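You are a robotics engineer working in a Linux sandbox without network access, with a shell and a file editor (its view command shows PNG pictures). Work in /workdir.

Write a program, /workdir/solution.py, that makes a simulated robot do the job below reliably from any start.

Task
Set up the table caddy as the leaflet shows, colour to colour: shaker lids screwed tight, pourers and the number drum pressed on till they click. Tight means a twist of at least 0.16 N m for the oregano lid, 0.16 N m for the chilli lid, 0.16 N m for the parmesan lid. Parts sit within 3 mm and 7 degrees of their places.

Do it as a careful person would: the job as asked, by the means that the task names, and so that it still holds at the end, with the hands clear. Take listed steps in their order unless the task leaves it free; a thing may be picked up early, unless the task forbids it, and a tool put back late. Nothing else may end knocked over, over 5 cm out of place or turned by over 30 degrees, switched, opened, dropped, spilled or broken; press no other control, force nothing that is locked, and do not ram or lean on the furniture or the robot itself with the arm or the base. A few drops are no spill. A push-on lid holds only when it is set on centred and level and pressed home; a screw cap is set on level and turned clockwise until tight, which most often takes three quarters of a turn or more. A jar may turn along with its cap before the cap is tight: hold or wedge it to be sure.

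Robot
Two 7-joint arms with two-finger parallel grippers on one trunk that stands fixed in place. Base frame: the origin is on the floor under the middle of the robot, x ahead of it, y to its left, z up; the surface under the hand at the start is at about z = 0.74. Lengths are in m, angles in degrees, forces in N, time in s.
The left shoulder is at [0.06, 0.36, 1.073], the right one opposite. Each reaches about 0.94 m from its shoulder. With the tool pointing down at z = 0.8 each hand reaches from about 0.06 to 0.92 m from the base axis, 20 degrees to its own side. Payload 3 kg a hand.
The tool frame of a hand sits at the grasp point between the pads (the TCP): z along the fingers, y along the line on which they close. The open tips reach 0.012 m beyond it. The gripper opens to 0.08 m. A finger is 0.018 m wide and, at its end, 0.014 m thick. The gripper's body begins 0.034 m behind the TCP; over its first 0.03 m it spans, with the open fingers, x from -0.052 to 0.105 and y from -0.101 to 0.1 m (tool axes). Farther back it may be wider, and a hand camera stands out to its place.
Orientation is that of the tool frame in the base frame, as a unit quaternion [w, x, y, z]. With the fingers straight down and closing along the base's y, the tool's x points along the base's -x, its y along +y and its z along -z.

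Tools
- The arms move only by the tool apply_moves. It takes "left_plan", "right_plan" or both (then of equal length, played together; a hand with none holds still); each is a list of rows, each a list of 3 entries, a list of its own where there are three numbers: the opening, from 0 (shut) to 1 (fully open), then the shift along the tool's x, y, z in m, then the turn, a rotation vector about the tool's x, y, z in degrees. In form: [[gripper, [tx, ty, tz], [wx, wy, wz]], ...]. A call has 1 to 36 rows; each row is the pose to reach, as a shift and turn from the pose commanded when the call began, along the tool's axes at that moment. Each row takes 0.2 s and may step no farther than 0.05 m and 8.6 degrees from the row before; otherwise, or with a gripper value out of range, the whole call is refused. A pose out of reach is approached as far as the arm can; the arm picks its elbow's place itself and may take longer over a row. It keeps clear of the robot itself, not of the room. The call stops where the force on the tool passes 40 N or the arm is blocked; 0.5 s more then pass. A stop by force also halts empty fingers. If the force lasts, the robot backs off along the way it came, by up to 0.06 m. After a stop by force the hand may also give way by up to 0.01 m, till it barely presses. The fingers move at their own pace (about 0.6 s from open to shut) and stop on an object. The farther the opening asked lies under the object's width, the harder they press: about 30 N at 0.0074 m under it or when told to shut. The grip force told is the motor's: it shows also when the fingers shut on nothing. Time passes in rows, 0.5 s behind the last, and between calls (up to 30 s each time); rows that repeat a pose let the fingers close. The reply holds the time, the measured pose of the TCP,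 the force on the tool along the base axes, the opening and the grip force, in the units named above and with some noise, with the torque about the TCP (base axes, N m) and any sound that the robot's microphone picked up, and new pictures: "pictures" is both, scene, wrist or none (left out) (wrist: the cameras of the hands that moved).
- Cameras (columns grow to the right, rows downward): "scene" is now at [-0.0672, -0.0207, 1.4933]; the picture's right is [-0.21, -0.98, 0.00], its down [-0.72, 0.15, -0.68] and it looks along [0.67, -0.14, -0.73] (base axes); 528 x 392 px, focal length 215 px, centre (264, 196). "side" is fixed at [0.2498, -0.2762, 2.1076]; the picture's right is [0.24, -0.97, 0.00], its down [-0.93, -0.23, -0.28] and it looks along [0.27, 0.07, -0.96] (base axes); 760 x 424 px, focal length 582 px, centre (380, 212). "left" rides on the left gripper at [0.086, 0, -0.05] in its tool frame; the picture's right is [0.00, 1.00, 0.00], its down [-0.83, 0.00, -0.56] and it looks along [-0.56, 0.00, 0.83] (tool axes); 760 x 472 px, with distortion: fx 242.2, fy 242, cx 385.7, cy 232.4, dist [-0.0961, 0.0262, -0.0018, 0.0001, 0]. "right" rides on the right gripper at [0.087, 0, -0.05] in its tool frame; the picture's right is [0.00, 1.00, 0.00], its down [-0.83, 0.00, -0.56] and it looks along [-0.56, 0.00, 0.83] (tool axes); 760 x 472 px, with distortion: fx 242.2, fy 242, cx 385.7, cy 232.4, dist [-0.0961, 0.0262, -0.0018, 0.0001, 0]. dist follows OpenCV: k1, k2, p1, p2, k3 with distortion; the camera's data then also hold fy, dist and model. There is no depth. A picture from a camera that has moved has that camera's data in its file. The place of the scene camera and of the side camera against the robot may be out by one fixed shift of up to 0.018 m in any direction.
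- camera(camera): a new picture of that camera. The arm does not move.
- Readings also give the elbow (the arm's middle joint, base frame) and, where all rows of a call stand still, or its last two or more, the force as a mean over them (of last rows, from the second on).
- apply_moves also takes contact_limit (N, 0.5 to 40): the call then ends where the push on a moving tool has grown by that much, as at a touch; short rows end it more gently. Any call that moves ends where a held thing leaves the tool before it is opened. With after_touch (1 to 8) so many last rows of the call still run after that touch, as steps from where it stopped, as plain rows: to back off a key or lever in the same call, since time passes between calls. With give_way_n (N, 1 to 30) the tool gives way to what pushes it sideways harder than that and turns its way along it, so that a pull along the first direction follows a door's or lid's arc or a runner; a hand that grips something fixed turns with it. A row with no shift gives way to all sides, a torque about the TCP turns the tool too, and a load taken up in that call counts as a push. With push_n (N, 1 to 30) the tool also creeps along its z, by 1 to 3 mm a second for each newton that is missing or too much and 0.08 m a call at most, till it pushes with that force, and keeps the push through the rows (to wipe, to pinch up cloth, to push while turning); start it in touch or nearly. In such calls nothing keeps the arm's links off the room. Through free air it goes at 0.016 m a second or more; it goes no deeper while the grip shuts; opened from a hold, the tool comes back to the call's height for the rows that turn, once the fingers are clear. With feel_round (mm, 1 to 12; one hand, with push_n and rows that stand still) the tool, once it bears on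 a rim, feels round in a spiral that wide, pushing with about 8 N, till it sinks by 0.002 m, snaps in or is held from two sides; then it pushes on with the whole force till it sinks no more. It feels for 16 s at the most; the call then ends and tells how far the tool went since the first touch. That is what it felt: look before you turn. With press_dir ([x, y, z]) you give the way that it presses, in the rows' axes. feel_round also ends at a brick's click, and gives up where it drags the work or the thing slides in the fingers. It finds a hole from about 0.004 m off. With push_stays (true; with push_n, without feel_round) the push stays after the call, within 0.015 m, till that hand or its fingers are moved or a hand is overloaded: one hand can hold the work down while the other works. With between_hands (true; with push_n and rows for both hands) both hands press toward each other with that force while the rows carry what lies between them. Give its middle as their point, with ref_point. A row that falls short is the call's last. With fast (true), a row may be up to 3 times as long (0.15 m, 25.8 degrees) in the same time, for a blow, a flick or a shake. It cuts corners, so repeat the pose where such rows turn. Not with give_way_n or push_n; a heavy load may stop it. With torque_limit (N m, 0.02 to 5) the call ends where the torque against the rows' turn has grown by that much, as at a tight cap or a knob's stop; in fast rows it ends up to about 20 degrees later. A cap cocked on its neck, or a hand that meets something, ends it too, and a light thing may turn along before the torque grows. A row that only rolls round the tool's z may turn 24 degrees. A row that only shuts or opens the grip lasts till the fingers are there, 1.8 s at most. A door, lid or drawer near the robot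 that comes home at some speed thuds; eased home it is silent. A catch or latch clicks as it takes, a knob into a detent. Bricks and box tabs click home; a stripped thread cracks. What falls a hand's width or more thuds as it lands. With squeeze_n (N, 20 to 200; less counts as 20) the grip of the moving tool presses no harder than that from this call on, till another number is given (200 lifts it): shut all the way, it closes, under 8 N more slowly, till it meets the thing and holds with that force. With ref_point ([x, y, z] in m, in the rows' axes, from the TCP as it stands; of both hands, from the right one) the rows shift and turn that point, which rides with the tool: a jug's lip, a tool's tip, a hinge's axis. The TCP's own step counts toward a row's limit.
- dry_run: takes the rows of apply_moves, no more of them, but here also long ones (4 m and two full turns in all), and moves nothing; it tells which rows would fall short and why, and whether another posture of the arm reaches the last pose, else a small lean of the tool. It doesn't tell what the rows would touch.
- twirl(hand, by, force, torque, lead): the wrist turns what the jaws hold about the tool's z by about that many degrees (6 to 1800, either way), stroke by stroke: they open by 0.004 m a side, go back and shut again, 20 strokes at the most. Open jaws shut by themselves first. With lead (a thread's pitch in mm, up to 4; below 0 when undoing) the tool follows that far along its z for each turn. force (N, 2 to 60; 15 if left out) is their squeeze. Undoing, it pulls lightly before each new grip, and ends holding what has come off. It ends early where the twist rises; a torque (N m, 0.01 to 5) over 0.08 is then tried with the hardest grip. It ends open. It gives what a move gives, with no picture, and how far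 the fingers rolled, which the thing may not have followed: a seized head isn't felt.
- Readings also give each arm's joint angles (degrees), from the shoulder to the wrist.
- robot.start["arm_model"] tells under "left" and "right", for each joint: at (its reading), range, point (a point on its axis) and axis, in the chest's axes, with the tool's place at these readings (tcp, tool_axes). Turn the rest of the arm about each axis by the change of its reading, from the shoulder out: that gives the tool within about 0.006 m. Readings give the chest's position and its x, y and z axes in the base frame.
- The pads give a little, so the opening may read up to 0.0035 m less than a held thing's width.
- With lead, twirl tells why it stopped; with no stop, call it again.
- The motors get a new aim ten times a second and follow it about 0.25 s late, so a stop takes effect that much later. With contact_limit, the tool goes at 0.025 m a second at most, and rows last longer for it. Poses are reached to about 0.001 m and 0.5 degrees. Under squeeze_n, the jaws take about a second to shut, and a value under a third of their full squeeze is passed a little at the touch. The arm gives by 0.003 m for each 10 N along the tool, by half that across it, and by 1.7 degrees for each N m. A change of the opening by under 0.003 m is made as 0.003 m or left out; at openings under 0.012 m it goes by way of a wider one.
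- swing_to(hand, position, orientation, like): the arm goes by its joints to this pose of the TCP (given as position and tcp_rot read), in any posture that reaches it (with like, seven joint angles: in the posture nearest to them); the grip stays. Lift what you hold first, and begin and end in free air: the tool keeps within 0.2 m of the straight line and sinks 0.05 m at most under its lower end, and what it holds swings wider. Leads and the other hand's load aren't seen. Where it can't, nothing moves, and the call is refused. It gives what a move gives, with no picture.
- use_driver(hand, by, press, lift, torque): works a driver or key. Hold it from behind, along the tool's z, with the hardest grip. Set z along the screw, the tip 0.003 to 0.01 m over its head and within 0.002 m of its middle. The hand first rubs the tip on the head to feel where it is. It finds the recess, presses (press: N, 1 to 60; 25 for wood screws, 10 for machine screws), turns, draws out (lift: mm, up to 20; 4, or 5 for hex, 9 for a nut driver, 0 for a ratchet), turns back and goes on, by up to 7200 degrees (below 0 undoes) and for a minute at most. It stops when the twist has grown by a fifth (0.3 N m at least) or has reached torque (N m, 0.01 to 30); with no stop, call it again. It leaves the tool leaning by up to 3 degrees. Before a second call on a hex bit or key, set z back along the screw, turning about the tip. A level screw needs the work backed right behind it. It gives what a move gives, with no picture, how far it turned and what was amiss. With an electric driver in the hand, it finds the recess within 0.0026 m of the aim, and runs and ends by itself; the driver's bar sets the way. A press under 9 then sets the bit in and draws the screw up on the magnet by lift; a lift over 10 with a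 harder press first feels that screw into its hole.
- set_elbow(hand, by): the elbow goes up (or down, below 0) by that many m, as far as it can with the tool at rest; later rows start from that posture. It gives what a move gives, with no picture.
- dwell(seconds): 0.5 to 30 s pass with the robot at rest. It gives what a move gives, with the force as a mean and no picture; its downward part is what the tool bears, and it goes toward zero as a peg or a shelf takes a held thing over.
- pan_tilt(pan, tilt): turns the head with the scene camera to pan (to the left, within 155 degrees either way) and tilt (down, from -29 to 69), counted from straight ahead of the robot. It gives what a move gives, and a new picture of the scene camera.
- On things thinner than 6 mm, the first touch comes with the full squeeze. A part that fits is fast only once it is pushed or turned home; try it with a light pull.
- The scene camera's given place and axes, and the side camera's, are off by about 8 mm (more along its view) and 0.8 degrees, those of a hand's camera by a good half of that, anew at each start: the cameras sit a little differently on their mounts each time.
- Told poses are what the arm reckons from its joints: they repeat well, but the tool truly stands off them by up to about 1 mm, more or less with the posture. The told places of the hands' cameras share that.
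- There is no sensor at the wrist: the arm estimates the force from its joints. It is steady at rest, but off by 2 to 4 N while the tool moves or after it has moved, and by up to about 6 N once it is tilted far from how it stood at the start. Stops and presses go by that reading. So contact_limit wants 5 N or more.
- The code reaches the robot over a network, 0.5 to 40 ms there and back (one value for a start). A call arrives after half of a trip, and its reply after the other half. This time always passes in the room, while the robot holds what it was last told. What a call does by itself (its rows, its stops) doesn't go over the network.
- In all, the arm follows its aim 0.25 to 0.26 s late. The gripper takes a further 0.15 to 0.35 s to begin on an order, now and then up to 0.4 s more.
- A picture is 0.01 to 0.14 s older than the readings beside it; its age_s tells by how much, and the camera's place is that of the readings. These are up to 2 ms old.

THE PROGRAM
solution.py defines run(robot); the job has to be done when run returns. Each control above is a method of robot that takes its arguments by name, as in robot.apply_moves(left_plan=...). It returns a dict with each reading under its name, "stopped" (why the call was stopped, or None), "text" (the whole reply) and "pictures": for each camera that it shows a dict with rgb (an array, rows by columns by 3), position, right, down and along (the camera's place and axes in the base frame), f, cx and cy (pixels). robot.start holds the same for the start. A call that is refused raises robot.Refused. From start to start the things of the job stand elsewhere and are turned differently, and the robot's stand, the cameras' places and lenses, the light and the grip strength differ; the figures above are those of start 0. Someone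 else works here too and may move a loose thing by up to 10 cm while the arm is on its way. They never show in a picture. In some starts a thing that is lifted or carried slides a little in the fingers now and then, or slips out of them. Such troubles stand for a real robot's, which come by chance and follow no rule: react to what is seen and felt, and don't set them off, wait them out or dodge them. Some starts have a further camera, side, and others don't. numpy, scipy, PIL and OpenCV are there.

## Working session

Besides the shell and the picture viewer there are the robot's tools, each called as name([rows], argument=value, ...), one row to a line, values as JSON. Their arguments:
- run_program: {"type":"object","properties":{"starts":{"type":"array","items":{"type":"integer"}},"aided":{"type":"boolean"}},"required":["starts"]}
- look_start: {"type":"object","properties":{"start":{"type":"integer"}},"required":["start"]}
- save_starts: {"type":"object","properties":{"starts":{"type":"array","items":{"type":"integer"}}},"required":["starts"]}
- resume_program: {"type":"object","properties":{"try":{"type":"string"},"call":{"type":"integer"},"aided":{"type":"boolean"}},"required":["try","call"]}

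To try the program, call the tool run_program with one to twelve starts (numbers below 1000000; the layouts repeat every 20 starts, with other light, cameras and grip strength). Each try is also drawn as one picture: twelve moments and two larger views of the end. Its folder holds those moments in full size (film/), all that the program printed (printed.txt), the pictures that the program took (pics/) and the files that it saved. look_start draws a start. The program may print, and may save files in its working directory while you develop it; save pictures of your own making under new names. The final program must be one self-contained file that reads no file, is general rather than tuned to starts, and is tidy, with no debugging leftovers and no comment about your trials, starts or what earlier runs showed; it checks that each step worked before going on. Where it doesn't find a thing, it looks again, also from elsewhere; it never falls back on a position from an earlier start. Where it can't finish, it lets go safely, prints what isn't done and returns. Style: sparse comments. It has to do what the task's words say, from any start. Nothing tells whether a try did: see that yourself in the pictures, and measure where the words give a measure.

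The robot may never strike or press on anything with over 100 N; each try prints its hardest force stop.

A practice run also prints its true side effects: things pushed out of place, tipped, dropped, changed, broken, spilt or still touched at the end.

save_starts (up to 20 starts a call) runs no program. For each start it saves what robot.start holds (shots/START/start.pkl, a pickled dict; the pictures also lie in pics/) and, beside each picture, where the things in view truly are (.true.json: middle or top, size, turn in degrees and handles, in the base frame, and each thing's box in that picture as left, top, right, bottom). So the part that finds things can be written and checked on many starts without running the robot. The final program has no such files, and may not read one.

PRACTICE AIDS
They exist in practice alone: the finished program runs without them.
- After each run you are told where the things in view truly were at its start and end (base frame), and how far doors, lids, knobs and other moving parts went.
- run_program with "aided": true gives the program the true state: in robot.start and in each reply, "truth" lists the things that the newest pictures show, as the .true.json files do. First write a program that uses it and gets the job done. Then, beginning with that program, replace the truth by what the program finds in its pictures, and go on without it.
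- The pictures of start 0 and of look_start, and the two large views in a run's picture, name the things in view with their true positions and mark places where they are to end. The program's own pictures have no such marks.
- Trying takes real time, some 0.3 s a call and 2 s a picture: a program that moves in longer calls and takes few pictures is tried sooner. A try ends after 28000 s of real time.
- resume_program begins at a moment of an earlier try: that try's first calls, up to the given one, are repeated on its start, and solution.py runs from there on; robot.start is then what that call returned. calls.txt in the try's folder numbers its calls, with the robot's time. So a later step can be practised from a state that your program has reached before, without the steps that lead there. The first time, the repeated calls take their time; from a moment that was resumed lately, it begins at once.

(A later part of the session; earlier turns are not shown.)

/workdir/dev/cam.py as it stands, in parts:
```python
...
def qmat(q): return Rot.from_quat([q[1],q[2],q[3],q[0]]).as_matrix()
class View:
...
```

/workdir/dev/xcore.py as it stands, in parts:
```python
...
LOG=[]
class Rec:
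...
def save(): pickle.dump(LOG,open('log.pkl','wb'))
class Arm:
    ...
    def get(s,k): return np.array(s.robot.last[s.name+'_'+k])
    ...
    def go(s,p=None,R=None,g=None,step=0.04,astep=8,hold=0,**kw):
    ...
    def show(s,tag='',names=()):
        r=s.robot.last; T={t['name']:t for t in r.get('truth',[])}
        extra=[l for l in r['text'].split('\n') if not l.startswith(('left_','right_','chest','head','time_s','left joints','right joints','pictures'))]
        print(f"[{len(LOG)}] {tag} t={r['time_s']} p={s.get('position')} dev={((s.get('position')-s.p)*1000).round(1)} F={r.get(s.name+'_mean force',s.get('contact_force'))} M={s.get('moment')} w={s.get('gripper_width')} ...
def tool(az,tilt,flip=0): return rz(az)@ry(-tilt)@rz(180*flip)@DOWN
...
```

run_program(starts=[17,12], aided=true)

```text
start 17: the program ran to its end; ended at 103 s after 46 calls; force stops 0; side effects: caddy oregano top is still touched; picture: runs/005_start17/film.png
truly, at the start (base frame, m): table caddy middle [0.567, -0.004, 0.753], turned -89.0 degrees; oil cruet middle [0.374, 0.181, 0.805], turned 171.0 degrees; vinegar cruet middle [0.506, -0.287, 0.805], turned 72.0 degrees; oregano shaker middle [0.658, 0.226, 0.778], turned -39.0 degrees; chilli shaker middle [0.489, 0.279, 0.778], turned -77.0 degrees; parmesan shaker middle [0.354, 0.25, 0.778], turned -93.0 degrees; toothpick dispenser middle [0.458, -0.183, 0.776], turned 10.0 degrees; napkin bundle middle [0.717, -0.156, 0.782], turned 81.0 degrees; number post middle [0.395, 0.049, 0.75], turned 88.0 degrees; oil pourer middle [0.707, 0.1, 0.755], turned -36.0 degrees; vinegar pourer middle [0.482, -0.384, 0.755], turned 133.0 degrees; oregano lid middle [0.658, -0.296, 0.748], turned 89.0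 degrees; chilli lid middle [0.361, -0.244, 0.748], turned -44.0 degrees; parmesan lid middle [0.376, -0.098, 0.748], turned 17.0 degrees; number drum middle [0.622, 0.342, 0.76], turned 177.0 degrees
truly, at the end (base frame, m): table caddy middle [0.565, -0.005, 0.753], turned -89.0 degrees; oil cruet middle [0.374, 0.181, 0.805], turned 171.0 degrees; vinegar cruet middle [0.506, -0.287, 0.805], turned 72.0 degrees; oregano shaker middle [0.516, 0.093, 0.786], turned -38.0 degrees; chilli shaker middle [0.489, 0.279, 0.778], turned -77.0 degrees; parmesan shaker middle [0.354, 0.25, 0.778], turned -93.0 degrees; toothpick dispenser middle [0.458, -0.183, 0.776], turned 10.0 degrees; napkin bundle middle [0.717, -0.156, 0.782], turned 81.0 degrees; number post middle [0.395, 0.049, 0.75], turned 88.0 degrees; oil pourer middle [0.707, 0.1, 0.755], turned -36.0 degrees; vinegar pourer middle [0.482, -0.384, 0.755], turned 133.0 degrees; oregano lid middle [0.516, 0.092, 0.825], turned 88.0 degrees; chilli lid middle [0.361, -0.244, 0.748], turned -44.0 degrees; parmesan lid middle [0.376, -0.098, 0.748], turned 17.0 degrees; number drum middle [0.622, 0.342, 0.76], turned 177.0 degrees; leaflet middle [0.902, -0.108, 0.873], turned -84.0 degrees
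 err [ 0.1  0.3 -0.3] [-0.2153 -0.0573 -0.058 ] -> [ 0.2 -0.3  0.6] [ 0.2983 -0.0343 -0.1649]
[34] grip t=82.9 p=[ 0.6578 -0.2956  0.7563] dev=[-0.3  0.1 -0.4] F=[2.95, 0.16, -0.37] M=[ 0.27  0.1  -0.03] w=0.0442 g=22.9 [([0.516, 0.092, 0.786], -38.0, 0), ([0.657, -0.296, 0.748], 88.0, 0)] []
[35] lift t=85.8 p=[ 0.6577 -0.2963  0.9503] dev=[-0.3 -0.3  0.3] F=[2.26, 0.86, -0.48] M=[ 0.12  0.23 -0.06] w=0.0442 g=23.2 [([0.516, 0.092, 0.786], -38.0, 0), ([0.657, -0.296, 0.942], 88.0, 0)] []
  fine err [-0.1151 -0.1167 -0.4   ] [-0.137  -0.0363  0.0776] -> [ 0.0849 -0.0167  0.8   ] [-0.0301 -0.0077  0.1062]
[39] hover t=92.1 p=[0.517  0.0921 0.8443] dev=[ 0.   0.1 -0.3] F=[1.76, -0.02, 0.14] M=[0.29 0.06 0.07] w=0.0442 g=23.1 [([0.516, 0.092, 0.786], -38.0, 0), ([0.516, 0.092, 0.836], 88.0, 0)] []
[40] down t=93.7 p=[0.517  0.0922 0.8424] dev=[ 0.   0.2 -0.2] F=[1.31, 0.4, 0.51] M=[0.28 0.17 0.  ] w=0.0442 g=23.4 [([0.516, 0.092, 0.786], -38.0, 0), ([0.516, 0.092, 0.834], 88.0, 0)] []
[41] down t=95.2 p=[0.517  0.0925 0.841 ] dev=[0.  0.5 0.4] F=[1.1, 0.55, 0.56] M=[ 0.24  0.17 -0.04] w=0.0442 g=22.9 [([0.516, 0.092, 0.786], -38.0, 0), ([0.516, 0.092, 0.832], 88.0, 0)] []
[42] down t=96.7 p=[0.5171 0.0926 0.8383] dev=[ 0.1  0.6 -0.3] F=[1.38, -0.57, 0.35] M=[0.31 0.13 0.02] w=0.0442 g=23.0 [([0.516, 0.092, 0.786], -38.0, 0), ([0.516, 0.092, 0.83], 88.0, 0)] []
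[43] down t=98.3 p=[0.5169 0.0921 0.8366] dev=[-0.1  0.1  0. ] F=[1.86, -0.46, -0.11] M=[ 0.26  0.12 -0.07] w=0.0442 g=23.1 [([0.516, 0.092, 0.786], -38.0, 0), ([0.516, 0.092, 0.828], 88.0, 0)] []
[44] down t=99.8 p=[0.517  0.0922 0.8339] dev=[ 0.   0.2 -0.7] F=[1.89, -0.17, -0.6] M=[ 0.21  0.12 -0.1 ] w=0.0442 g=24.0 [([0.516, 0.092, 0.786], -38.0, 0), ([0.516, 0.092, 0.825], 88.0, 0)] []
[45] down t=101.3 p=[0.5171 0.0925 0.8337] dev=[0.1 0.5 1.1] F=[2.04, 0.13, 1.61] M=[ 0.17  0.11 -0.1 ] w=0.0442 g=23.4 [([0.516, 0.093, 0.786], -38.0, 0), ([0.516, 0.092, 0.825], 88.0, 0)] []
[46] down t=102.8 p=[0.5171 0.0926 0.8336] dev=[0.1 0.6 3. ] F=[1.63, 0.28, 5.85] M=[ 0.09  0.05 -0.13] w=0.0442 g=23.4 [([0.516, 0.093, 0.786], -38.0, 0), ([0.516, 0.092, 0.825], 88.0, 0)] []
{'right': array([  0.5673,  -0.0048, -88.7075,   0.766 ,  -0.006 ,  -0.0031,   0.0003,   0.0039,   0.0013,   0.0001]), 'left': array([  0.5669,  -0.0031, -88.9921,   0.766 ,  -0.0035,  -0.0016,   0.0027,  -0.0028,  -0.0003,  -0.0001])} [0.517  0.092  0.8306] [[-0.7491 -0.5012  0.4332]
 [-0.4352  0.8653  0.2485]
 [-0.4994 -0.0024 -0.8663]]

start 12: the program ran to its end; ended at 95 s after 42 calls; force stops 0; side effects: caddy oregano top is still touched; picture: runs/005_start12/film.png
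truly, at the start (base frame, m): table caddy middle [0.55, 0.05, 0.753], turned -90.0 degrees; oil cruet middle [0.746, 0.278, 0.805], turned 28.0 degrees; vinegar cruet middle [0.712, -0.073, 0.805], turned -147.0 degrees; oregano shaker middle [0.539, 0.25, 0.778], turned -113.0 degrees; chilli shaker middle [0.69, 0.191, 0.778], turned 108.0 degrees; parmesan shaker middle [0.711, 0.051, 0.778], turned 24.0 degrees; toothpick dispenser middle [0.414, -0.146, 0.776], turned -14.0 degrees; napkin bundle middle [0.503, -0.165, 0.782], turned 77.0 degrees; number post middle [0.38, 0.128, 0.75], turned 69.0 degrees; oil pourer middle [0.548, 0.387, 0.755], turned 176.0 degrees; vinegar pourer middle [0.711, -0.153, 0.755], turned -135.0 degrees; oregano lid middle [0.656, -0.328, 0.748], turned -99.0 degrees; chilli lid middle [0.349, -0.246, 0.748], turned 133.0 degrees; parmesan lid middle [0.602, -0.172, 0.748], turned -162.0 degrees; number drum middle [0.661, 0.3, 0.76], turned 27.0 degrees
truly, at the end (base frame, m): table caddy middle [0.548, 0.048, 0.753], turned -90.0 degrees; oil cruet middle [0.746, 0.278, 0.805], turned 28.0 degrees; vinegar cruet middle [0.712, -0.073, 0.805], turned -147.0 degrees; oregano shaker middle [0.499, 0.145, 0.786], turned -112.0 degrees; chilli shaker middle [0.69, 0.191, 0.778], turned 108.0 degrees; parmesan shaker middle [0.711, 0.051, 0.778], turned 24.0 degrees; toothpick dispenser middle [0.414, -0.146, 0.776], turned -14.0 degrees; napkin bundle middle [0.503, -0.165, 0.782], turned 77.0 degrees; number post middle [0.38, 0.128, 0.75], turned 69.0 degrees; oil pourer middle [0.548, 0.387, 0.755], turned 176.0 degrees; vinegar pourer middle [0.711, -0.153, 0.755], turned -135.0 degrees; oregano lid middle [0.503,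 0.15, 0.832], turned -99.0 degrees; chilli lid middle [0.349, -0.246, 0.748], turned 133.0 degrees; parmesan lid middle [0.602, -0.172, 0.748], turned -162.0 degrees; number drum middle [0.661, 0.3, 0.76], turned 27.0 degrees; leaflet middle [0.872, -0.002, 0.873], turned -86.0 degrees
l changed by as much as was asked; the commanded pose now lies on the row's line, as far along as the tool got"]
[25] feel t=66.3 p=[0.4978 0.1455 0.807 ] dev=[0. 0. 0.] F=[-1.81, 1.15, 7.01] M=[-0.21 -0.37 -0.02] w=0.0435 g=24.0 [([0.498, 0.145, 0.786], -112.0, 1), ([0.656, -0.328, 0.748], -99.0, 0)] ['the left tool went since the first touch: [-0.0035, -0.0019, 0.0]']
[28] released t=71.2 p=[0.497  0.1462 0.954 ] dev=[-0.8  0.7 -3. ] F=[-2.1 -1.  -0.6] M=[ 0.11 -0.31  0.2 ] w=0.0605 g=0.1 [([0.499, 0.145, 0.786], -112.0, 0), ([0.656, -0.328, 0.748], -99.0, 0)] []
swing [ -8. -38.  -2. 150.  -1.  68.  -9.] [ -8. -38.  -2. 150.  -1.  68.  -9.] [-0.4 -0.1  0.2]
swing [  2.  11.   3. 131.  49.  15. -70.] [  0.  11.   4. 131.  49.  16. -70.] [0.  0.3 0.7]
  fine err [ 0.3 -0.5 -0.2] [-0.3014 -0.0496 -0.2223] -> [-0.1  0.4 -0.2] [0.2409 0.1488 0.3352]
[34] grip t=81.1 p=[ 0.6561 -0.3283  0.7571] dev=[-0.2  0.2  0.3] F=[-1.51, 0.02, 1.1] M=[ 0.04  0.07 -0.01] w=0.0439 g=23.8 [([0.499, 0.145, 0.786], -112.0, 0), ([0.656, -0.328, 0.748], -99.0, 0)] []
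[35] lift t=84.0 p=[ 0.6555 -0.3278  0.9501] dev=[-0.5  0.2  0.1] F=[-1.28, 0.15, 0.69] M=[-0.16  0.16  0.11] w=0.0435 g=23.6 [([0.499, 0.145, 0.786], -112.0, 0), ([0.656, -0.328, 0.941], -99.0, 0)] []
  fine err [-0.2412  0.3692 -0.2   ] [-0.0797 -0.1356 -0.0371] -> [-0.0412 -0.5308 -0.3   ] [-0.0797 -0.1356 -0.0371]
[39] hover t=90.7 p=[0.5024 0.1495 0.8453] dev=[0.3 0.2 0.5] F=[-2.18, 0.11, 1.06] M=[ 0.   -0.09 -0.07] w=0.0435 g=23.9 [([0.499, 0.145, 0.786], -112.0, 0), ([0.503, 0.15, 0.836], -99.0, 0)] []
[40] down t=92.2 p=[0.5023 0.1494 0.8428] dev=[0.2 0.1 0. ] F=[-1.34, 0.13, 0.02] M=[-0.01 -0.09  0.01] w=0.0435 g=23.9 [([0.499, 0.145, 0.786], -112.0, 0), ([0.503, 0.15, 0.834], -99.0, 0)] []
[41] down t=93.8 p=[0.5023 0.1496 0.841 ] dev=[0.2 0.3 0.2] F=[-0.91, -0.05, 1.12] M=[-0.1   0.02  0.07] w=0.0435 g=24.3 [([0.499, 0.145, 0.786], -112.0, 0), ([0.503, 0.15, 0.832], -99.0, 0)] []
[42] down t=95.3 p=[0.5023 0.1497 0.8409] dev=[0.2 0.4 2.1] F=[-1.2, -0.57, 4.58] M=[-0.17  0.05  0.08] w=0.0435 g=23.6 [([0.499, 0.145, 0.786], -112.0, 0), ([0.503, 0.15, 0.832], -99.0, 0)] []
{'right': array([  0.5505,   0.051 , -89.9094,   0.766 ,  -0.0024,  -0.0015,   0.003 ,  -0.0001,   0.0058,  -0.0017]), 'left': array([  0.5489,   0.0501, -90.0255,   0.766 ,  -0.0043,   0.0024,  -0.0071,   0.0044,  -0.0069,  -0.0056])} [0.5021 0.1493 0.8388] [[-0.7491 -0.4994  0.4352]
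 [-0.4332  0.8663  0.2485]
 [-0.5012 -0.0024 -0.8653]]
```

```bash
cd /workdir; ls -la --time-style=full-iso runs/*/log.pkl runs/*/solution.py; cat runs/*_start17/printed.txt
```

```text
-rw-r--r-- 1 agent agent     2158 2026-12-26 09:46:16.278323368 +0000 runs/003_start4/solution.py
-rw-r--r-- 1 agent agent 41081038 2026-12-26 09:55:20.493235724 +0000 runs/004_start0/log.pkl
-rw-r--r-- 1 agent agent     2844 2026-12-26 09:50:59.164056930 +0000 runs/004_start0/solution.py
-rw-r--r-- 1 agent agent 16981406 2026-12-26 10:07:31.509270671 +0000 runs/005_start12/log.pkl
-rw-r--r-- 1 agent agent    11475 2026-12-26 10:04:33.122587581 +0000 runs/005_start12/solution.py
-rw-r--r-- 1 agent agent 17000662 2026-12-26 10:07:52.089271655 +0000 runs/005_start17/log.pkl
-rw-r--r-- 1 agent agent    11475 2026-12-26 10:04:33.521101775 +0000 runs/005_start17/solution.py
swing [ -8. -38.  -2. 150.  -1.  68.  -9.] [ -8. -38.  -2. 150.  -1.  68.  -9.] [-0.5  0.3  0.5]
swing [29. 24.  7. 95. -1. 76.  6.] [27. 25.  9. 95. -2. 76.  6.] [-0.2914  0.0845 -0.1842]
[3] cal t=4.8 p=[ 0.5602 -0.0071  0.9094] dev=[-0.6  0.5  0. ] F=[0.51, -0.49, 1.22] M=[ 0.09 -0.16  0.05] w=0.08 g=0.0 [] []
[4] cal t=7.5 p=[ 0.5715 -0.0282  0.9173] dev=[ 0.2  0.3 -0. ] F=[0.38, 0.66, 0.35] M=[ 0.   -0.05 -0.03] w=0.08 g=0.0 [] []
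[5] cal t=12.0 p=[0.5221 0.0336 0.919 ] dev=[-0.  -0.1  0.2] F=[1.5, -0.17, 0.71] M=[ 0.04  0.02 -0.01] w=0.08 g=0.1 [] []
[6] cal t=14.8 p=[ 0.4544 -0.0691  0.9244] dev=[-0.2 -0.2  0.1] F=[0.66, 1.08, -0.27] M=[ 0.    0.05 -0.02] w=0.08 g=0.1 [] []
caddy 1685 0.129 [  0.5673  -0.0048 -88.7075   0.766 ] [-5.9566 -3.11    0.3076] [0.2235 0.0748 0.0054]
swing [ -8. -38.  -2. 150.  -1.  68.  -9.] [ -8. -38.  -2. 150.  -1.  68.  -9.] [-0.2 -0.3 -0.3]
swing [29. 25.  7. 94. -2. 76.  7.] [29. 25.  8. 94. -2. 76.  7.] [-0.1914 -0.9845 -0.3842]
[9] cal t=20.8 p=[ 0.5612 -0.0006  0.9095] dev=[ 0.4 -0.2  0.1] F=[0.6, -1.14, -0.7] M=[-0.09  0.04 -0.11] w=0.08 g=0.1 [] []
[10] cal t=23.5 p=[0.5714 0.0207 0.9171] dev=[ 0.1  0.2 -0.2] F=[2.3, 0.34, 0.35] M=[-0.17  0.23  0.1 ] w=0.08 g=0.0 [] []
[11] cal t=28.1 p=[ 0.522  -0.0417  0.9189] dev=[-0.1 -0.   0.1] F=[0.38, -1.51, -1.01] M=[-0.1   0.02 -0.03] w=0.08 g=0.1 [] []
[12] cal t=30.8 p=[0.4547 0.0607 0.9244] dev=[ 0.1 -0.2  0.1] F=[0.8, -1.46, -0.46] M=[0.07 0.1  0.01] w=0.08 g=0.0 [] []
caddy 1685 0.183 [  0.5669  -0.0031 -88.9921   0.766 ] [-3.5404 -1.6312  2.7387] [-0.16   -0.0167 -0.0081]
  fine err [-0.3 -0.3  0.3] [0.2292 0.2292 0.2292] -> [0.3 0.6 0. ] [-0.3438 -0.3438 -0.3438]
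[17] grip t=38.8 p=[0.6577 0.2254 0.8   ] dev=[-0.  -0.3 -0.3] F=[1.1, -1.8, -0.34] M=[0.06 0.12 0.03] w=0.043 g=24.0 [([0.658, 0.225, 0.778], -39.0, 0), ([0.658, -0.296, 0.748], 89.0, 0)] []
[18] lift t=41.1 p=[0.6577 0.2261 0.9301] dev=[-0.3  0.1  0.1] F=[0.54, -0.93, -1.54] M=[-0.11  0.14  0.02] w=0.043 g=24.5 [([0.658, 0.226, 0.908], -39.0, 0), ([0.658, -0.296, 0.748], 89.0, 0)] []
  fine err [0.1687 0.0698 0.2   ] [-0.1146 -0.1146 -0.1146] -> [0.1687 0.0698 0.1   ] [-0.1144 -0.1148  0.    ]
[22] hover t=46.0 p=[0.517  0.094  0.8319] dev=[-0.3 -0.1 -0.3] F=[0.56, -3.13, -0.77] M=[ 0.14  0.11 -0.03] w=0.043 g=24.2 [([0.518, 0.094, 0.81], -39.0, 0), ([0.658, -0.296, 0.748], 89.0, 0)] []
[23] probe t=48.2 p=[0.5168 0.0942 0.8228] dev=[-0.5  0.1  0.6] F=[1.37, -1.22, 0.59] M=[-0.26  0.17 -0.07] w=0.043 g=23.7 [([0.517, 0.094, 0.801], -39.0, 0), ([0.658, -0.296, 0.748], 89.0, 0)] []
[24] down t=50.9 p=[0.5175 0.0938 0.808 ] dev=[0. 0. 0.] F=[-0.4 -1.1 -0.2] M=[-0.02  0.06 -0.01] w=0.043 g=23.4 [([0.518, 0.094, 0.786], -39.0, 0), ([0.658, -0.296, 0.748], 89.0, 0)] ["stopped in row 11 (left hand): the force on the tool changed by as much as was asked; the commanded pose now lies on the row's line, as far along as the tool got"]
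[25] feel t=67.8 p=[0.5148 0.0918 0.8077] dev=[0. 0. 0.] F=[1.17, -0.53, 6.56] M=[-0.1   0.24  0.03] w=0.043 g=24.1 [([0.515, 0.092, 0.786], -38.0, 0), ([0.658, -0.296, 0.748], 89.0, 0)] ['the left tool went since the first touch: [-0.0027, -0.002, -0.0002]']
[28] released t=72.6 p=[0.5125 0.0928 0.9535] dev=[-2.3  1.  -4.2] F=[ 1.7  0.7 -1.9] M=[-0.24  0.22 -0.02] w=0.0602 g=0.0 [([0.516, 0.092, 0.786], -38.0, 0), ([0.658, -0.296, 0.748], 89.0, 0)] []
swing [ -8. -38.  -2. 150.  -1.  68.  -9.] [ -8. -38.  -2. 150.  -1.  68.  -9.] [0.  0.2 0. ]
swing [ -3.  12.  11. 131.  44.  13. -63.] [ -2.  12.  10. 131.  44.  13. -64.] [-0.1  0.3  0.3]
  fine err [ 0.1  0.3 -0.3] [-0.2153 -0.0573 -0.058 ] -> [ 0.2 -0.3  0.6] [ 0.2983 -0.0343 -0.1649]
[34] grip t=82.9 p=[ 0.6578 -0.2956  0.7563] dev=[-0.3  0.1 -0.4] F=[2.95, 0.16, -0.37] M=[ 0.27  0.1  -0.03] w=0.0442 g=22.9 [([0.516, 0.092, 0.786], -38.0, 0), ([0.657, -0.296, 0.748], 88.0, 0)] []
[35] lift t=85.8 p=[ 0.6577 -0.2963  0.9503] dev=[-0.3 -0.3  0.3] F=[2.26, 0.86, -0.48] M=[ 0.12  0.23 -0.06] w=0.0442 g=23.2 [([0.516, 0.092, 0.786], -38.0, 0), ([0.657, -0.296, 0.942], 88.0, 0)] []
  fine err [-0.1151 -0.1167 -0.4   ] [-0.137  -0.0363  0.0776] -> [ 0.0849 -0.0167  0.8   ] [-0.0301 -0.0077  0.1062]
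[39] hover t=92.1 p=[0.517  0.0921 0.8443] dev=[ 0.   0.1 -0.3] F=[1.76, -0.02, 0.14] M=[0.29 0.06 0.07] w=0.0442 g=23.1 [([0.516, 0.092, 0.786], -38.0, 0), ([0.516, 0.092, 0.836], 88.0, 0)] []
[40] down t=93.7 p=[0.517  0.0922 0.8424] dev=[ 0.   0.2 -0.2] F=[1.31, 0.4, 0.51] M=[0.28 0.17 0.  ] w=0.0442 g=23.4 [([0.516, 0.092, 0.786], -38.0, 0), ([0.516, 0.092, 0.834], 88.0, 0)] []
[41] down t=95.2 p=[0.517  0.0925 0.841 ] dev=[0.  0.5 0.4] F=[1.1, 0.55, 0.56] M=[ 0.24  0.17 -0.04] w=0.0442 g=22.9 [([0.516, 0.092, 0.786], -38.0, 0), ([0.516, 0.092, 0.832], 88.0, 0)] []
[42] down t=96.7 p=[0.5171 0.0926 0.8383] dev=[ 0.1  0.6 -0.3] F=[1.38, -0.57, 0.35] M=[0.31 0.13 0.02] w=0.0442 g=23.0 [([0.516, 0.092, 0.786], -38.0, 0), ([0.516, 0.092, 0.83], 88.0, 0)] []
[43] down t=98.3 p=[0.5169 0.0921 0.8366] dev=[-0.1  0.1  0. ] F=[1.86, -0.46, -0.11] M=[ 0.26  0.12 -0.07] w=0.0442 g=23.1 [([0.516, 0.092, 0.786], -38.0, 0), ([0.516, 0.092, 0.828], 88.0, 0)] []
[44] down t=99.8 p=[0.517  0.0922 0.8339] dev=[ 0.   0.2 -0.7] F=[1.89, -0.17, -0.6] M=[ 0.21  0.12 -0.1 ] w=0.0442 g=24.0 [([0.516, 0.092, 0.786], -38.0, 0), ([0.516, 0.092, 0.825], 88.0, 0)] []
[45] down t=101.3 p=[0.5171 0.0925 0.8337] dev=[0.1 0.5 1.1] F=[2.04, 0.13, 1.61] M=[ 0.17  0.11 -0.1 ] w=0.0442 g=23.4 [([0.516, 0.093, 0.786], -38.0, 0), ([0.516, 0.092, 0.825], 88.0, 0)] []
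[46] down t=102.8 p=[0.5171 0.0926 0.8336] dev=[0.1 0.6 3. ] F=[1.63, 0.28, 5.85] M=[ 0.09  0.05 -0.13] w=0.0442 g=23.4 [([0.516, 0.093, 0.786], -38.0, 0), ([0.516, 0.092, 0.825], 88.0, 0)] []
{'right': array([  0.5673,  -0.0048, -88.7075,   0.766 ,  -0.006 ,  -0.0031,   0.0003,   0.0039,   0.0013,   0.0001]), 'left': array([  0.5669,  -0.0031, -88.9921,   0.766 ,  -0.0035,  -0.0016,   0.0027,  -0.0028,  -0.0003,  -0.0001])} [0.517  0.092  0.8306] [[-0.7491 -0.5012  0.4332]
 [-0.4352  0.8653  0.2485]
 [-0.4994 -0.0024 -0.8663]]
```

```bash
cd /workdir; cat > /tmp/t.py <<'E'
import sys; sys.path.insert(0,'dev')
from cam import *
np.set_printoptions(precision=2,suppress=True,linewidth=200)
log=pickle.load(open('runs/005_start17/log.pkl','rb'))
print([(n[:5],round(t,1)) for n,kw,r,t in log])
print(log[0][2]['text'][-300:])
for n,kw,r,t in log:
    for h,pic in r.get('pictures',{}).items():
        if h in('left','right'):
            v=View(pic); R=qmat(r[h+'_tcp_rot']); print(h,(v.p0-r[h+'_position'])@R*1000, Rot.from_matrix(R.T@v.R0).as_rotvec(degrees=True),v.R0.T@(np.array(r[h+'_position'])-v.p0)*1000)
E
python3 /tmp/t.py
cat > dev/x3.py <<'E'
def run(robot):
    print('arm_model' in robot.start)
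    robot.start['arm_model']=pickle.load(open('/workdir/shots/17/start.pkl','rb'))['arm_model']
    robot=Rec(robot)
    try: main(robot)
    finally: save()
def main(robot):
    R=Arm(robot,'right'); nm=['oregano shaker','oregano lid']; R.g=0
    R.p=np.array([0.517,0.092,0.8306]); R.R=tool(30,30)
    R.go(R.p+[0,0,0.002],hold=3); R.show('ease',nm)
    for k in range(7):
        for az in (15,0,-15,-30):
            R.go(R=tool(az,30),astep=5,hold=3); R.show('az%d'%az,nm)
        R.go(g=0.66,hold=2); R.go(R=tool(30,30)); R.go(R.p-[0,0,0.0005],g=0,hold=3)
E
cat dev/cam.py dev/kin.py dev/xcore.py dev/x3.py > solution.py
```

```text
[('swing', 2.3), ('swing', 2.4), ('apply', 3.0), ('apply', 4.4), ('apply', 6.5), ('apply', 4.8), ('swing', 2.9), ('swing', 3.7), ('apply', 2.8), ('apply', 3.9), ('apply', 7.6), ('apply', 4.4), ('apply', 2.2), ('apply', 3.1), ('apply', 1.9), ('apply', 1.1), ('apply', 2.9), ('apply', 6.0), ('apply', 3.6), ('apply', 2.8), ('apply', 2.2), ('apply', 3.2), ('apply', 4.5), ('apply', 5.6), ('apply', 41.3), ('apply', 4.4), ('apply', 2.9), ('apply', 1.5), ('swing', 2.8), ('swing', 3.7), ('apply', 3.6), ('apply', 1.8), ('apply', 1.7), ('apply', 3.9), ('apply', 7.7), ('apply', 7.4), ('apply', 3.4), ('apply', 2.1), ('apply', 3.3), ('apply', 2.7), ('apply', 2.5), ('apply', 2.1), ('apply', 2.3), ('apply', 2.9), ('apply', 2.6), ('apply', 3.1)]
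right_gripper_width: 0.08
right_grip_force: 0.0
right_joint angles: [11.7, -8.6, 5.1, 127.3, 1.0, 61.3, 16.3]
right_elbow: [0.0921, -0.346, 1.398]
chest position: [-0.0002, -0.0, 1.0731]
chest axes: [[1.0, 0.0002, 0.0001], [-0.0002, 1.0, 0.0001], [-0.0001, -0.0001, 1.0]]
head pan, tilt: [-0.6, 51.1]
right [ 85.8   -1.02 -50.46] [-26.75 -26.71  86.95] [ 0.83 42.7  89.91]
right [ 87.16  -0.54 -50.31] [-26.79 -26.7   87.08] [ 0.45 43.9  90.56]
right [ 84.93  -0.31 -50.36] [-26.76 -26.73  87.  ] [ 0.19 42.01 89.35]
right [ 85.93  -1.23 -50.34] [-26.76 -26.63  86.95] [ 0.96 42.95 89.85]
left [ 86.45   0.93 -49.9 ] [-26.73 -26.93  86.92] [-0.94 43.34 89.92]
left [ 87.    -0.29 -49.72] [-26.89 -26.84  87.03] [ 0.22 43.85 90.1 ]
left [ 85.52   0.6  -50.1 ] [-26.79 -26.78  87.08] [-0.61 42.58 89.5 ]
left [ 86.74   0.66 -50.2 ] [-26.74 -26.85  87.02] [-0.64 43.5  90.29]
left [ 86.     0.86 -50.25] [-26.76 -26.7   87.06] [-0.93 43.   89.85]
left [ 86.     1.05 -50.08] [-26.75 -26.87  86.98] [-1.05 42.92 89.79]
left [ 86.1    1.14 -49.78] [-26.72 -26.87  86.96] [-1.16 43.2  89.58]
left [ 85.9    0.94 -49.76] [-26.82 -26.86  86.99] [-0.99 42.95 89.49]
right [ 86.03  -0.86 -50.24] [-26.75 -26.83  87.07] [ 0.92 42.91 89.9 ]
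right [ 86.    -0.7  -50.08] [-26.69 -26.73  87.05] [ 0.68 43.13 89.69]
right [ 85.98  -0.97 -50.35] [-26.8  -26.72  86.99] [ 0.8  42.86 89.95]
```

resume_program(try="runs/005_start17", call=46, aided=true)

```text
start 17: the program ran to its end; ended at 193 s after 50 calls; force stops 0; side effects: caddy oregano top is still touched; picture: runs/006_start17/film.png
truly, at the start (base frame, m): table caddy middle [0.567, -0.004, 0.753], turned -89.0 degrees; oil cruet middle [0.374, 0.181, 0.805], turned 171.0 degrees; vinegar cruet middle [0.506, -0.287, 0.805], turned 72.0 degrees; oregano shaker middle [0.658, 0.226, 0.778], turned -39.0 degrees; chilli shaker middle [0.489, 0.279, 0.778], turned -77.0 degrees; parmesan shaker middle [0.354, 0.25, 0.778], turned -93.0 degrees; toothpick dispenser middle [0.458, -0.183, 0.776], turned 10.0 degrees; napkin bundle middle [0.717, -0.156, 0.782], turned 81.0 degrees; number post middle [0.395, 0.049, 0.75], turned 88.0 degrees; oil pourer middle [0.707, 0.1, 0.755], turned -36.0 degrees; vinegar pourer middle [0.482, -0.384, 0.755], turned 133.0 degrees; oregano lid middle [0.658, -0.296, 0.748], turned 89.0 degrees; chilli lid middle [0.361, -0.244, 0.748], turned -44.0 degrees; parmesan lid middle [0.376, -0.098, 0.748], turned 17.0 degrees; number drum middle [0.622, 0.342, 0.76], turned 177.0 degrees
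truly, at the end (base frame, m): table caddy middle [0.565, -0.005, 0.753], turned -89.0 degrees; oil cruet middle [0.374, 0.181, 0.805], turned 171.0 degrees; vinegar cruet middle [0.506, -0.287, 0.805], turned 72.0 degrees; oregano shaker middle [0.515, 0.092, 0.786], turned 53.0 degrees; chilli shaker middle [0.489, 0.279, 0.778], turned -77.0 degrees; parmesan shaker middle [0.354, 0.25, 0.778], turned -93.0 degrees; toothpick dispenser middle [0.458, -0.183, 0.776], turned 10.0 degrees; napkin bundle middle [0.717, -0.156, 0.782], turned 81.0 degrees; number post middle [0.395, 0.049, 0.75], turned 88.0 degrees; oil pourer middle [0.707, 0.1, 0.755], turned -36.0 degrees; vinegar pourer middle [0.482, -0.384, 0.755], turned 133.0 degrees; oregano lid middle [0.515, 0.092, 0.824], turned 27.0 degrees; chilli lid middle [0.361, -0.244, 0.748], turned -44.0 degrees; parmesan lid middle [0.376, -0.098, 0.748], turned 17.0 degrees; number drum middle [0.622, 0.342, 0.76], turned 177.0 degrees; leaflet middle [0.902, -0.108, 0.873], turned -84.0 degrees
317] dev=[ 0.  -0.2  0.6] F=[2.58, 0.3, 0.1] M=[ 0.09  0.36 -0.28] w=0.0442 g=23.7 [([0.516, 0.092, 0.786], 177.0, 0), ([0.516, 0.092, 0.824], -153.0, 0)] []
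[30] az15 t=156.1 p=[0.517  0.0919 0.8317] dev=[ 0.  -0.1  1.1] F=[2.68, 0.86, 2.49] M=[ 0.22  0.23 -0.1 ] w=0.0442 g=24.2 [([0.515, 0.092, 0.786], 166.0, 0), ([0.515, 0.092, 0.824], -168.0, 0)] []
[31] az0 t=158.0 p=[0.5171 0.0918 0.8319] dev=[ 0.1 -0.2  1.3] F=[3.29, 0.33, 3.29] M=[ 0.19  0.23 -0.21] w=0.0442 g=23.5 [([0.516, 0.092, 0.786], 161.0, 0), ([0.516, 0.092, 0.824], 177.0, 0)] []
[32] az-15 t=159.8 p=[0.5173 0.0924 0.8318] dev=[0.3 0.4 1.2] F=[0.74, 1.11, 4.04] M=[ 0.44 -0.03 -0.06] w=0.0442 g=23.7 [([0.516, 0.092, 0.786], 157.0, 0), ([0.516, 0.092, 0.824], 162.0, 0)] []
[33] az-30 t=161.5 p=[0.5169 0.0923 0.8317] dev=[-0.1  0.3  1.1] F=[2.75, 0.27, 3.86] M=[ 0.35  0.22 -0.21] w=0.0442 g=23.9 [([0.516, 0.092, 0.786], 151.0, 0), ([0.516, 0.092, 0.824], 147.0, 0)] []
[37] az15 t=168.6 p=[0.5176 0.092  0.8312] dev=[0.6 0.  1.1] F=[2.47, 1.32, 1.64] M=[ 0.07 -0.01 -0.17] w=0.0442 g=23.5 [([0.516, 0.092, 0.786], 137.0, 0), ([0.516, 0.092, 0.824], 132.0, 0)] []
[38] az0 t=170.3 p=[0.5174 0.0919 0.8314] dev=[ 0.4 -0.1  1.3] F=[2.84, 0.17, 0.68] M=[ 0.21  0.09 -0.02] w=0.0442 g=24.4 [([0.516, 0.092, 0.786], 129.0, 0), ([0.516, 0.092, 0.824], 117.0, 0)] []
[39] az-15 t=172.1 p=[0.5171 0.0922 0.8314] dev=[0.1 0.2 1.3] F=[0.76, -0.97, 3.52] M=[ 0.17 -0.03 -0.16] w=0.0442 g=23.4 [([0.516, 0.092, 0.786], 119.0, 0), ([0.516, 0.092, 0.824], 103.0, 0)] []
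[40] az-30 t=173.8 p=[0.5167 0.092  0.8313] dev=[-0.3  0.   1.2] F=[1.93, -0.53, 3.04] M=[ 0.29  0.31 -0.17] w=0.0442 g=23.7 [([0.516, 0.092, 0.786], 112.0, 0), ([0.516, 0.092, 0.824], 87.0, 0)] []
[44] az15 t=182.4 p=[0.5169 0.0923 0.8299] dev=[-0.1  0.3  0.3] F=[1.76, 0.0, 0.53] M=[ 0.09  0.2  -0.17] w=0.0442 g=23.9 [([0.516, 0.092, 0.786], 97.0, 1), ([0.516, 0.092, 0.824], 72.0, 1)] []
[45] az0 t=184.3 p=[0.5172 0.0922 0.8301] dev=[0.2 0.2 0.5] F=[2.66, 0.66, 0.2] M=[ 0.34  0.31 -0.33] w=0.0442 g=24.5 [([0.516, 0.092, 0.786], 83.0, 1), ([0.516, 0.092, 0.824], 57.0, 1)] []
[46] az-15 t=186.1 p=[0.5173 0.0922 0.8302] dev=[0.3 0.2 0.6] F=[2.07, 0.09, -0.78] M=[ 0.28  0.1  -0.04] w=0.0442 g=24.3 [([0.516, 0.092, 0.786], 68.0, 1), ([0.516, 0.092, 0.824], 42.0, 1)] []
[47] az-30 t=187.8 p=[0.5172 0.092  0.8302] dev=[0.2 0.  0.6] F=[2.07, 0.79, 0.39] M=[ 0.18  0.13 -0.26] w=0.0442 g=23.7 [([0.516, 0.092, 0.786], 53.0, 0), ([0.516, 0.092, 0.824], 27.0, 0)] []
```

```bash
cd /workdir; head -1 runs/006_start17/printed.txt; sed -E 's/t=[0-9.]+ p=\[[^]]*\]//; s/\[0.51., 0.092, 0.786\], //; s/w=.*g=[0-9.]+//' runs/006_start17/printed.txt | head -22
```

```text
True
True
[1] ease  dev=[0.  0.  1.1] F=[2.19, 1.76, 2.46] M=[ 0.24  0.04 -0.14]  [(-38.0, 0), ([0.516, 0.092, 0.825], 88.0, 0)] []
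[2] az15  dev=[ 0.2 -0.4  1.4] F=[3.29, -0.8, 3.22] M=[ 0.14  0.07 -0.03]  [([0.516, 0.091, 0.786], -48.0, 0), ([0.516, 0.091, 0.825], 74.0, 0)] []
[3] az0  dev=[ 0.3 -0.5  1.5] F=[1.35, -1.28, 3.1] M=[ 0.07  0.   -0.16]  [([0.516, 0.091, 0.786], -52.0, 0), ([0.516, 0.091, 0.825], 58.0, 0)] []
[4] az-15  dev=[0.1 0.1 1.5] F=[1.65, 0.13, 2.83] M=[ 0.18  0.04 -0.22]  [(-58.0, 0), ([0.516, 0.092, 0.825], 44.0, 0)] []
[5] az-30  dev=[-0.2  0.1  1.3] F=[1.92, -0.82, 2.61] M=[ 0.25  0.11 -0.18]  [(-65.0, 0), ([0.516, 0.092, 0.825], 28.0, 0)] []
[9] az15  dev=[-0.3  0.4  0.9] F=[2.48, 0.15, 2.68] M=[0.14 0.09 0.05]  [([0.515, 0.093, 0.786], -78.0, 0), ([0.515, 0.092, 0.825], 13.0, 0)] []
[10] az0  dev=[-0.3  0.   1. ] F=[3.79, 0.0, 1.5] M=[ 0.22  0.08 -0.13]  [(-85.0, 0), ([0.515, 0.092, 0.825], -2.0, 0)] []
[11] az-15  dev=[ 0.  -0.5  1.1] F=[3.04, 0.13, 3.47] M=[ 0.27 -0.07 -0.21]  [(-91.0, 0), ([0.516, 0.092, 0.825], -17.0, 0)] []
[12] az-30  dev=[-0.2 -0.5  0.9] F=[1.79, -0.68, 3.59] M=[ 0.26  0.14 -0.15]  [(-98.0, 0), ([0.516, 0.092, 0.825], -32.0, 0)] []
[16] az15  dev=[0.1 0.1 1.2] F=[3.38, -0.89, 3.02] M=[ 0.21  0.18 -0.07]  [(-109.0, 0), ([0.516, 0.092, 0.825], -47.0, 0)] []
[17] az0  dev=[-0.1 -0.3  1.4] F=[2.23, -0.21, 3.21] M=[ 0.21  0.14 -0.26]  [(-118.0, 0), ([0.515, 0.092, 0.824], -62.0, 0)] []
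[18] az-15  dev=[-0.3  0.1  1.5] F=[1.65, -0.04, 3.55] M=[ 0.28  0.22 -0.07]  [(-124.0, 0), ([0.515, 0.092, 0.824], -77.0, 0)] []
[19] az-30  dev=[-0.1 -0.3  1.3] F=[2.1, -0.35, 3.29] M=[ 0.14  0.13 -0.31]  [(-126.0, 0), ([0.515, 0.092, 0.824], -92.0, 0)] []
[23] az15  dev=[-0.1 -0.1  0.5] F=[2.82, -0.48, -0.68] M=[0.3  0.09 0.03]  [(-140.0, 0), ([0.515, 0.092, 0.824], -107.0, 0)] []
[24] az0  dev=[-0.4  0.7  0.5] F=[2.27, 0.34, -0.23] M=[ 0.22  0.16 -0.2 ]  [([0.516, 0.093, 0.786], -154.0, 1), ([0.515, 0.093, 0.824], -122.0, 1)] []
[25] az-15  dev=[0.1 0.1 0.6] F=[0.75, 0.23, 0.45] M=[ 0.17  0.12 -0.11]  [(-169.0, 0), ([0.515, 0.092, 0.824], -137.0, 0)] []
[26] az-30  dev=[ 0.  -0.2  0.6] F=[2.58, 0.3, 0.1] M=[ 0.09  0.36 -0.28]  [(177.0, 0), ([0.516, 0.092, 0.824], -153.0, 0)] []
[30] az15  dev=[ 0.  -0.1  1.1] F=[2.68, 0.86, 2.49] M=[ 0.22  0.23 -0.1 ]  [(166.0, 0), ([0.515, 0.092, 0.824], -168.0, 0)] []
[31] az0  dev=[ 0.1 -0.2  1.3] F=[3.29, 0.33, 3.29] M=[ 0.19  0.23 -0.21]  [(161.0, 0), ([0.516, 0.092, 0.824], 177.0, 0)] []
[32] az-15  dev=[0.3 0.4 1.2] F=[0.74, 1.11, 4.04] M=[ 0.44 -0.03 -0.06]  [(157.0, 0), ([0.516, 0.092, 0.824], 162.0, 0)] []
[33] az-30  dev=[-0.1  0.3  1.1] F=[2.75, 0.27, 3.86] M=[ 0.35  0.22 -0.21]  [(151.0, 0), ([0.516, 0.092, 0.824], 147.0, 0)] []
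```

```bash
cd /workdir; cat > dev/x3.py <<'E'
def run(robot):
    robot=Rec(robot)
    try: main(robot)
    finally: save()
def brief(R,tag):
    r=R.robot.last; T={t['name']:t for t in r['truth']}; a,b,c=T['oregano shaker'],T['oregano lid'],T['table caddy']
    extra=[l for l in r['text'].split('\n') if not l.startswith(('left_','right_','chest','head','time_s','left joints','right joints','pictures'))]
    print(len(LOG),tag,'dev',((R.get('position')-R.p)*1000).round(1),'F',np.round(r.get('right_mean force',R.get('contact_force')),0),'Mz',R.get('moment')[2],'sh',a['yaw'],a['tilt'],'lid',b['yaw'],b['centre'][2],'rel',(b['yaw']-a['yaw']-126)%-360,'cad',c['centre'][:2],c['yaw'],extra)
def main(robot):
    R=Arm(robot,'right'); R.g=0
    R.p=np.array([0.517,0.092,0.8306]); R.R=tool(30,30); z=0.8336
    for k,press in enumerate([12,12,12,12,12,12,12,18,24,30]):
        R.go([0.5165,0.092,z-press*0.00033],step=0.002,hold=1)
        for az in (10,-10,-30):
            R.go(R=tool(az,30),astep=5,hold=2); brief(R,'P%d az%d'%(press,az))
        z=R.get('position')[2]+0.0003
        R.go([0.5165,0.092,z],step=0.003); R.go(g=0.66,hold=1); R.go(R=tool(30,30)); R.go(g=0,hold=2)
E
cat dev/cam.py dev/kin.py dev/xcore.py dev/x3.py > solution.py
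```

```text
(no output)
```

resume_program(try="runs/005_start17", call=46, aided=true)

```text
start 17: the program ran to its end; ended at 229 s after 80 calls; force stops 0; side effects: caddy oregano top is still touched; picture: runs/007_start17/film.png
truly, at the start (base frame, m): table caddy middle [0.567, -0.004, 0.753], turned -89.0 degrees; oil cruet middle [0.374, 0.181, 0.805], turned 171.0 degrees; vinegar cruet middle [0.506, -0.287, 0.805], turned 72.0 degrees; oregano shaker middle [0.658, 0.226, 0.778], turned -39.0 degrees; chilli shaker middle [0.489, 0.279, 0.778], turned -77.0 degrees; parmesan shaker middle [0.354, 0.25, 0.778], turned -93.0 degrees; toothpick dispenser middle [0.458, -0.183, 0.776], turned 10.0 degrees; napkin bundle middle [0.717, -0.156, 0.782], turned 81.0 degrees; number post middle [0.395, 0.049, 0.75], turned 88.0 degrees; oil pourer middle [0.707, 0.1, 0.755], turned -36.0 degrees; vinegar pourer middle [0.482, -0.384, 0.755], turned 133.0 degrees; oregano lid middle [0.658, -0.296, 0.748], turned 89.0 degrees; chilli lid middle [0.361, -0.244, 0.748], turned -44.0 degrees; parmesan lid middle [0.376, -0.098, 0.748], turned 17.0 degrees; number drum middle [0.622, 0.342, 0.76], turned 177.0 degrees
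truly, at the end (base frame, m): table caddy middle [0.566, -0.005, 0.753], turned -89.0 degrees; oil cruet middle [0.374, 0.181, 0.805], turned 171.0 degrees; vinegar cruet middle [0.506, -0.287, 0.805], turned 72.0 degrees; oregano shaker middle [0.516, 0.092, 0.786], turned -107.0 degrees; chilli shaker middle [0.489, 0.279, 0.778], turned -77.0 degrees; parmesan shaker middle [0.354, 0.25, 0.778], turned -93.0 degrees; toothpick dispenser middle [0.458, -0.183, 0.776], turned 10.0 degrees; napkin bundle middle [0.717, -0.156, 0.782], turned 81.0 degrees; number post middle [0.395, 0.049, 0.75], turned 88.0 degrees; oil pourer middle [0.707, 0.1, 0.755], turned -36.0 degrees; vinegar pourer middle [0.482, -0.384, 0.755], turned 133.0 degrees; oregano lid middle [0.516, 0.092, 0.821], turned -153.0 degrees; chilli lid middle [0.361, -0.244, 0.748], turned -44.0 degrees; parmesan lid middle [0.376, -0.098, 0.748], turned 17.0 degrees; number drum middle [0.622, 0.342, 0.76], turned 177.0 degrees; leaflet middle [0.902, -0.108, 0.873], turned -84.0 degrees
el -193.0 cad [0.565, -0.005] -89.0 []
27 P12 az-10 dev [0.1 0.8 4.6] F [1. 0. 7.] Mz -0.2 sh -46.0 0 lid -132.0 0.823 rel -212.0 cad [0.565, -0.005] -89.0 []
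28 P12 az-30 dev [-0.1  0.9  4.4] F [ 0. -0.  9.] Mz -0.12 sh -47.0 0 lid -152.0 0.823 rel -231.0 cad [0.566, -0.005] -89.0 []
34 P12 az10 dev [0.  0.2 4. ] F [ 2. -0.  7.] Mz -0.12 sh -47.0 0 lid -172.0 0.823 rel -251.0 cad [0.565, -0.005] -89.0 []
35 P12 az-10 dev [-0.1  0.4  4. ] F [ 2. -0.  9.] Mz -0.24 sh -48.0 0 lid 168.0 0.823 rel -270.0 cad [0.565, -0.005] -89.0 []
36 P12 az-30 dev [-0.3  0.7  3.9] F [-0. -0.  9.] Mz -0.15 sh -49.0 0 lid 148.0 0.823 rel -289.0 cad [0.566, -0.005] -89.0 []
42 P12 az10 dev [0.2 0.4 4.6] F [1. 0. 7.] Mz -0.16 sh -50.0 0 lid 127.0 0.822 rel -309.0 cad [0.566, -0.005] -89.0 []
43 P12 az-10 dev [0.  0.5 4.7] F [2. 0. 7.] Mz -0.02 sh -51.0 0 lid 108.0 0.822 rel -327.0 cad [0.566, -0.005] -89.0 []
44 P12 az-30 dev [-0.1  0.6  4.5] F [-0. -0.  8.] Mz -0.19 sh -52.0 0 lid 88.0 0.822 rel -346.0 cad [0.566, -0.005] -89.0 []
50 P12 az10 dev [ 0.5 -0.5  4.6] F [ 3. -2.  9.] Mz -0.18 sh -52.0 0 lid 68.0 0.822 rel -6.0 cad [0.565, -0.005] -89.0 []
51 P12 az-10 dev [ 0.3 -0.3  4.6] F [ 3. -1.  9.] Mz -0.24 sh -53.0 0 lid 48.0 0.822 rel -25.0 cad [0.565, -0.005] -89.0 []
52 P12 az-30 dev [ 0.2 -0.4  4.4] F [ 2. -1.  9.] Mz -0.31 sh -53.0 0 lid 28.0 0.822 rel -45.0 cad [0.565, -0.005] -89.0 []
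58 P18 az10 dev [0.3 0.  6.6] F [ 1. -0. 13.] Mz -0.18 sh -54.0 0 lid 7.0 0.821 rel -65.0 cad [0.565, -0.005] -89.0 []
59 P18 az-10 dev [0.1 0.4 6.6] F [ 1. -1. 11.] Mz -0.1 sh -54.0 0 lid -13.0 0.821 rel -85.0 cad [0.566, -0.005] -89.0 []
60 P18 az-30 dev [0.2 0.7 6.5] F [-0. -2. 12.] Mz -0.14 sh -55.0 0 lid -33.0 0.821 rel -104.0 cad [0.566, -0.005] -89.0 []
66 P24 az10 dev [0.5 0.4 8.3] F [ 2. -2. 16.] Mz -0.12 sh -56.0 0 lid -53.0 0.821 rel -123.0 cad [0.566, -0.005] -89.0 []
67 P24 az-10 dev [0.5 0.6 8.3] F [ 0. -2. 17.] Mz -0.14 sh -56.0 0 lid -73.0 0.821 rel -143.0 cad [0.566, -0.005] -89.0 []
68 P24 az-30 dev [-0.2  1.   8.2] F [ 2. -3. 17.] Mz -0.13 sh -57.0 0 lid -93.0 0.821 rel -162.0 cad [0.566, -0.005] -89.0 []
74 P30 az10 dev [0.5 1.  9.8] F [ 2. -0. 19.] Mz -0.17 sh -71.0 0 lid -113.0 0.821 rel -168.0 cad [0.566, -0.005] -89.0 []
75 P30 az-10 dev [0.5 1.2 9.8] F [ 1. -1. 20.] Mz -0.09 sh -88.0 0 lid -132.0 0.821 rel -170.0 cad [0.566, -0.005] -89.0 []
76 P30 az-30 dev [0.3 1.4 9.8] F [ 1. -3. 21.] Mz -0.1 sh -106.0 0 lid -152.0 0.821 rel -172.0 cad [0.566, -0.005] -89.0 []
```

```bash
cd /workdir; head -12 runs/007_start17/printed.txt
```

```text
2 P12 az10 dev [0.4 0.1 4.1] F [2. 1. 8.] Mz 0.0 sh -39.0 0 lid 68.0 0.825 rel -19.0 cad [0.565, -0.005] -89.0 []
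3 P12 az-10 dev [0.2 0.  4.3] F [ 3. -0. 10.] Mz -0.2 sh -39.0 0 lid 48.0 0.825 rel -39.0 cad [0.565, -0.005] -89.0 []
4 P12 az-30 dev [-0.1 -0.1  4.1] F [ 3. -1.  9.] Mz -0.24 sh -40.0 0 lid 28.0 0.825 rel -58.0 cad [0.565, -0.005] -89.0 []
10 P12 az10 dev [0.2 0.3 4.6] F [0. 0. 8.] Mz -0.01 sh -40.0 0 lid 8.0 0.824 rel -78.0 cad [0.565, -0.005] -89.0 []
11 P12 az-10 dev [0.1 0.6 4.7] F [ 2. -0.  7.] Mz -0.19 sh -40.0 0 lid -12.0 0.824 rel -98.0 cad [0.565, -0.005] -89.0 []
12 P12 az-30 dev [-0.1  0.7  4.5] F [ 1. -1.  9.] Mz -0.23 sh -41.0 0 lid -32.0 0.824 rel -117.0 cad [0.565, -0.005] -89.0 []
18 P12 az10 dev [0.2 0.  4.5] F [ 3. -2.  8.] Mz -0.07 sh -43.0 0 lid -52.0 0.824 rel -135.0 cad [0.565, -0.005] -89.0 []
19 P12 az-10 dev [0.3 0.3 4.5] F [ 2. -0.  8.] Mz -0.19 sh -44.0 0 lid -72.0 0.824 rel -154.0 cad [0.565, -0.005] -89.0 []
20 P12 az-30 dev [0.2 0.5 4.3] F [1. 0. 9.] Mz -0.12 sh -44.0 0 lid -92.0 0.824 rel -174.0 cad [0.565, -0.005] -89.0 []
26 P12 az10 dev [0.1 0.6 4.6] F [ 2. -0.  7.] Mz -0.02 sh -45.0 0 lid -112.0 0.824 rel -193.0 cad [0.565, -0.005] -89.0 []
27 P12 az-10 dev [0.1 0.8 4.6] F [1. 0. 7.] Mz -0.2 sh -46.0 0 lid -132.0 0.823 rel -212.0 cad [0.565, -0.005] -89.0 []
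28 P12 az-30 dev [-0.1  0.9  4.4] F [ 0. -0.  9.] Mz -0.12 sh -47.0 0 lid -152.0 0.823 rel -231.0 cad [0.566, -0.005] -89.0 []
```

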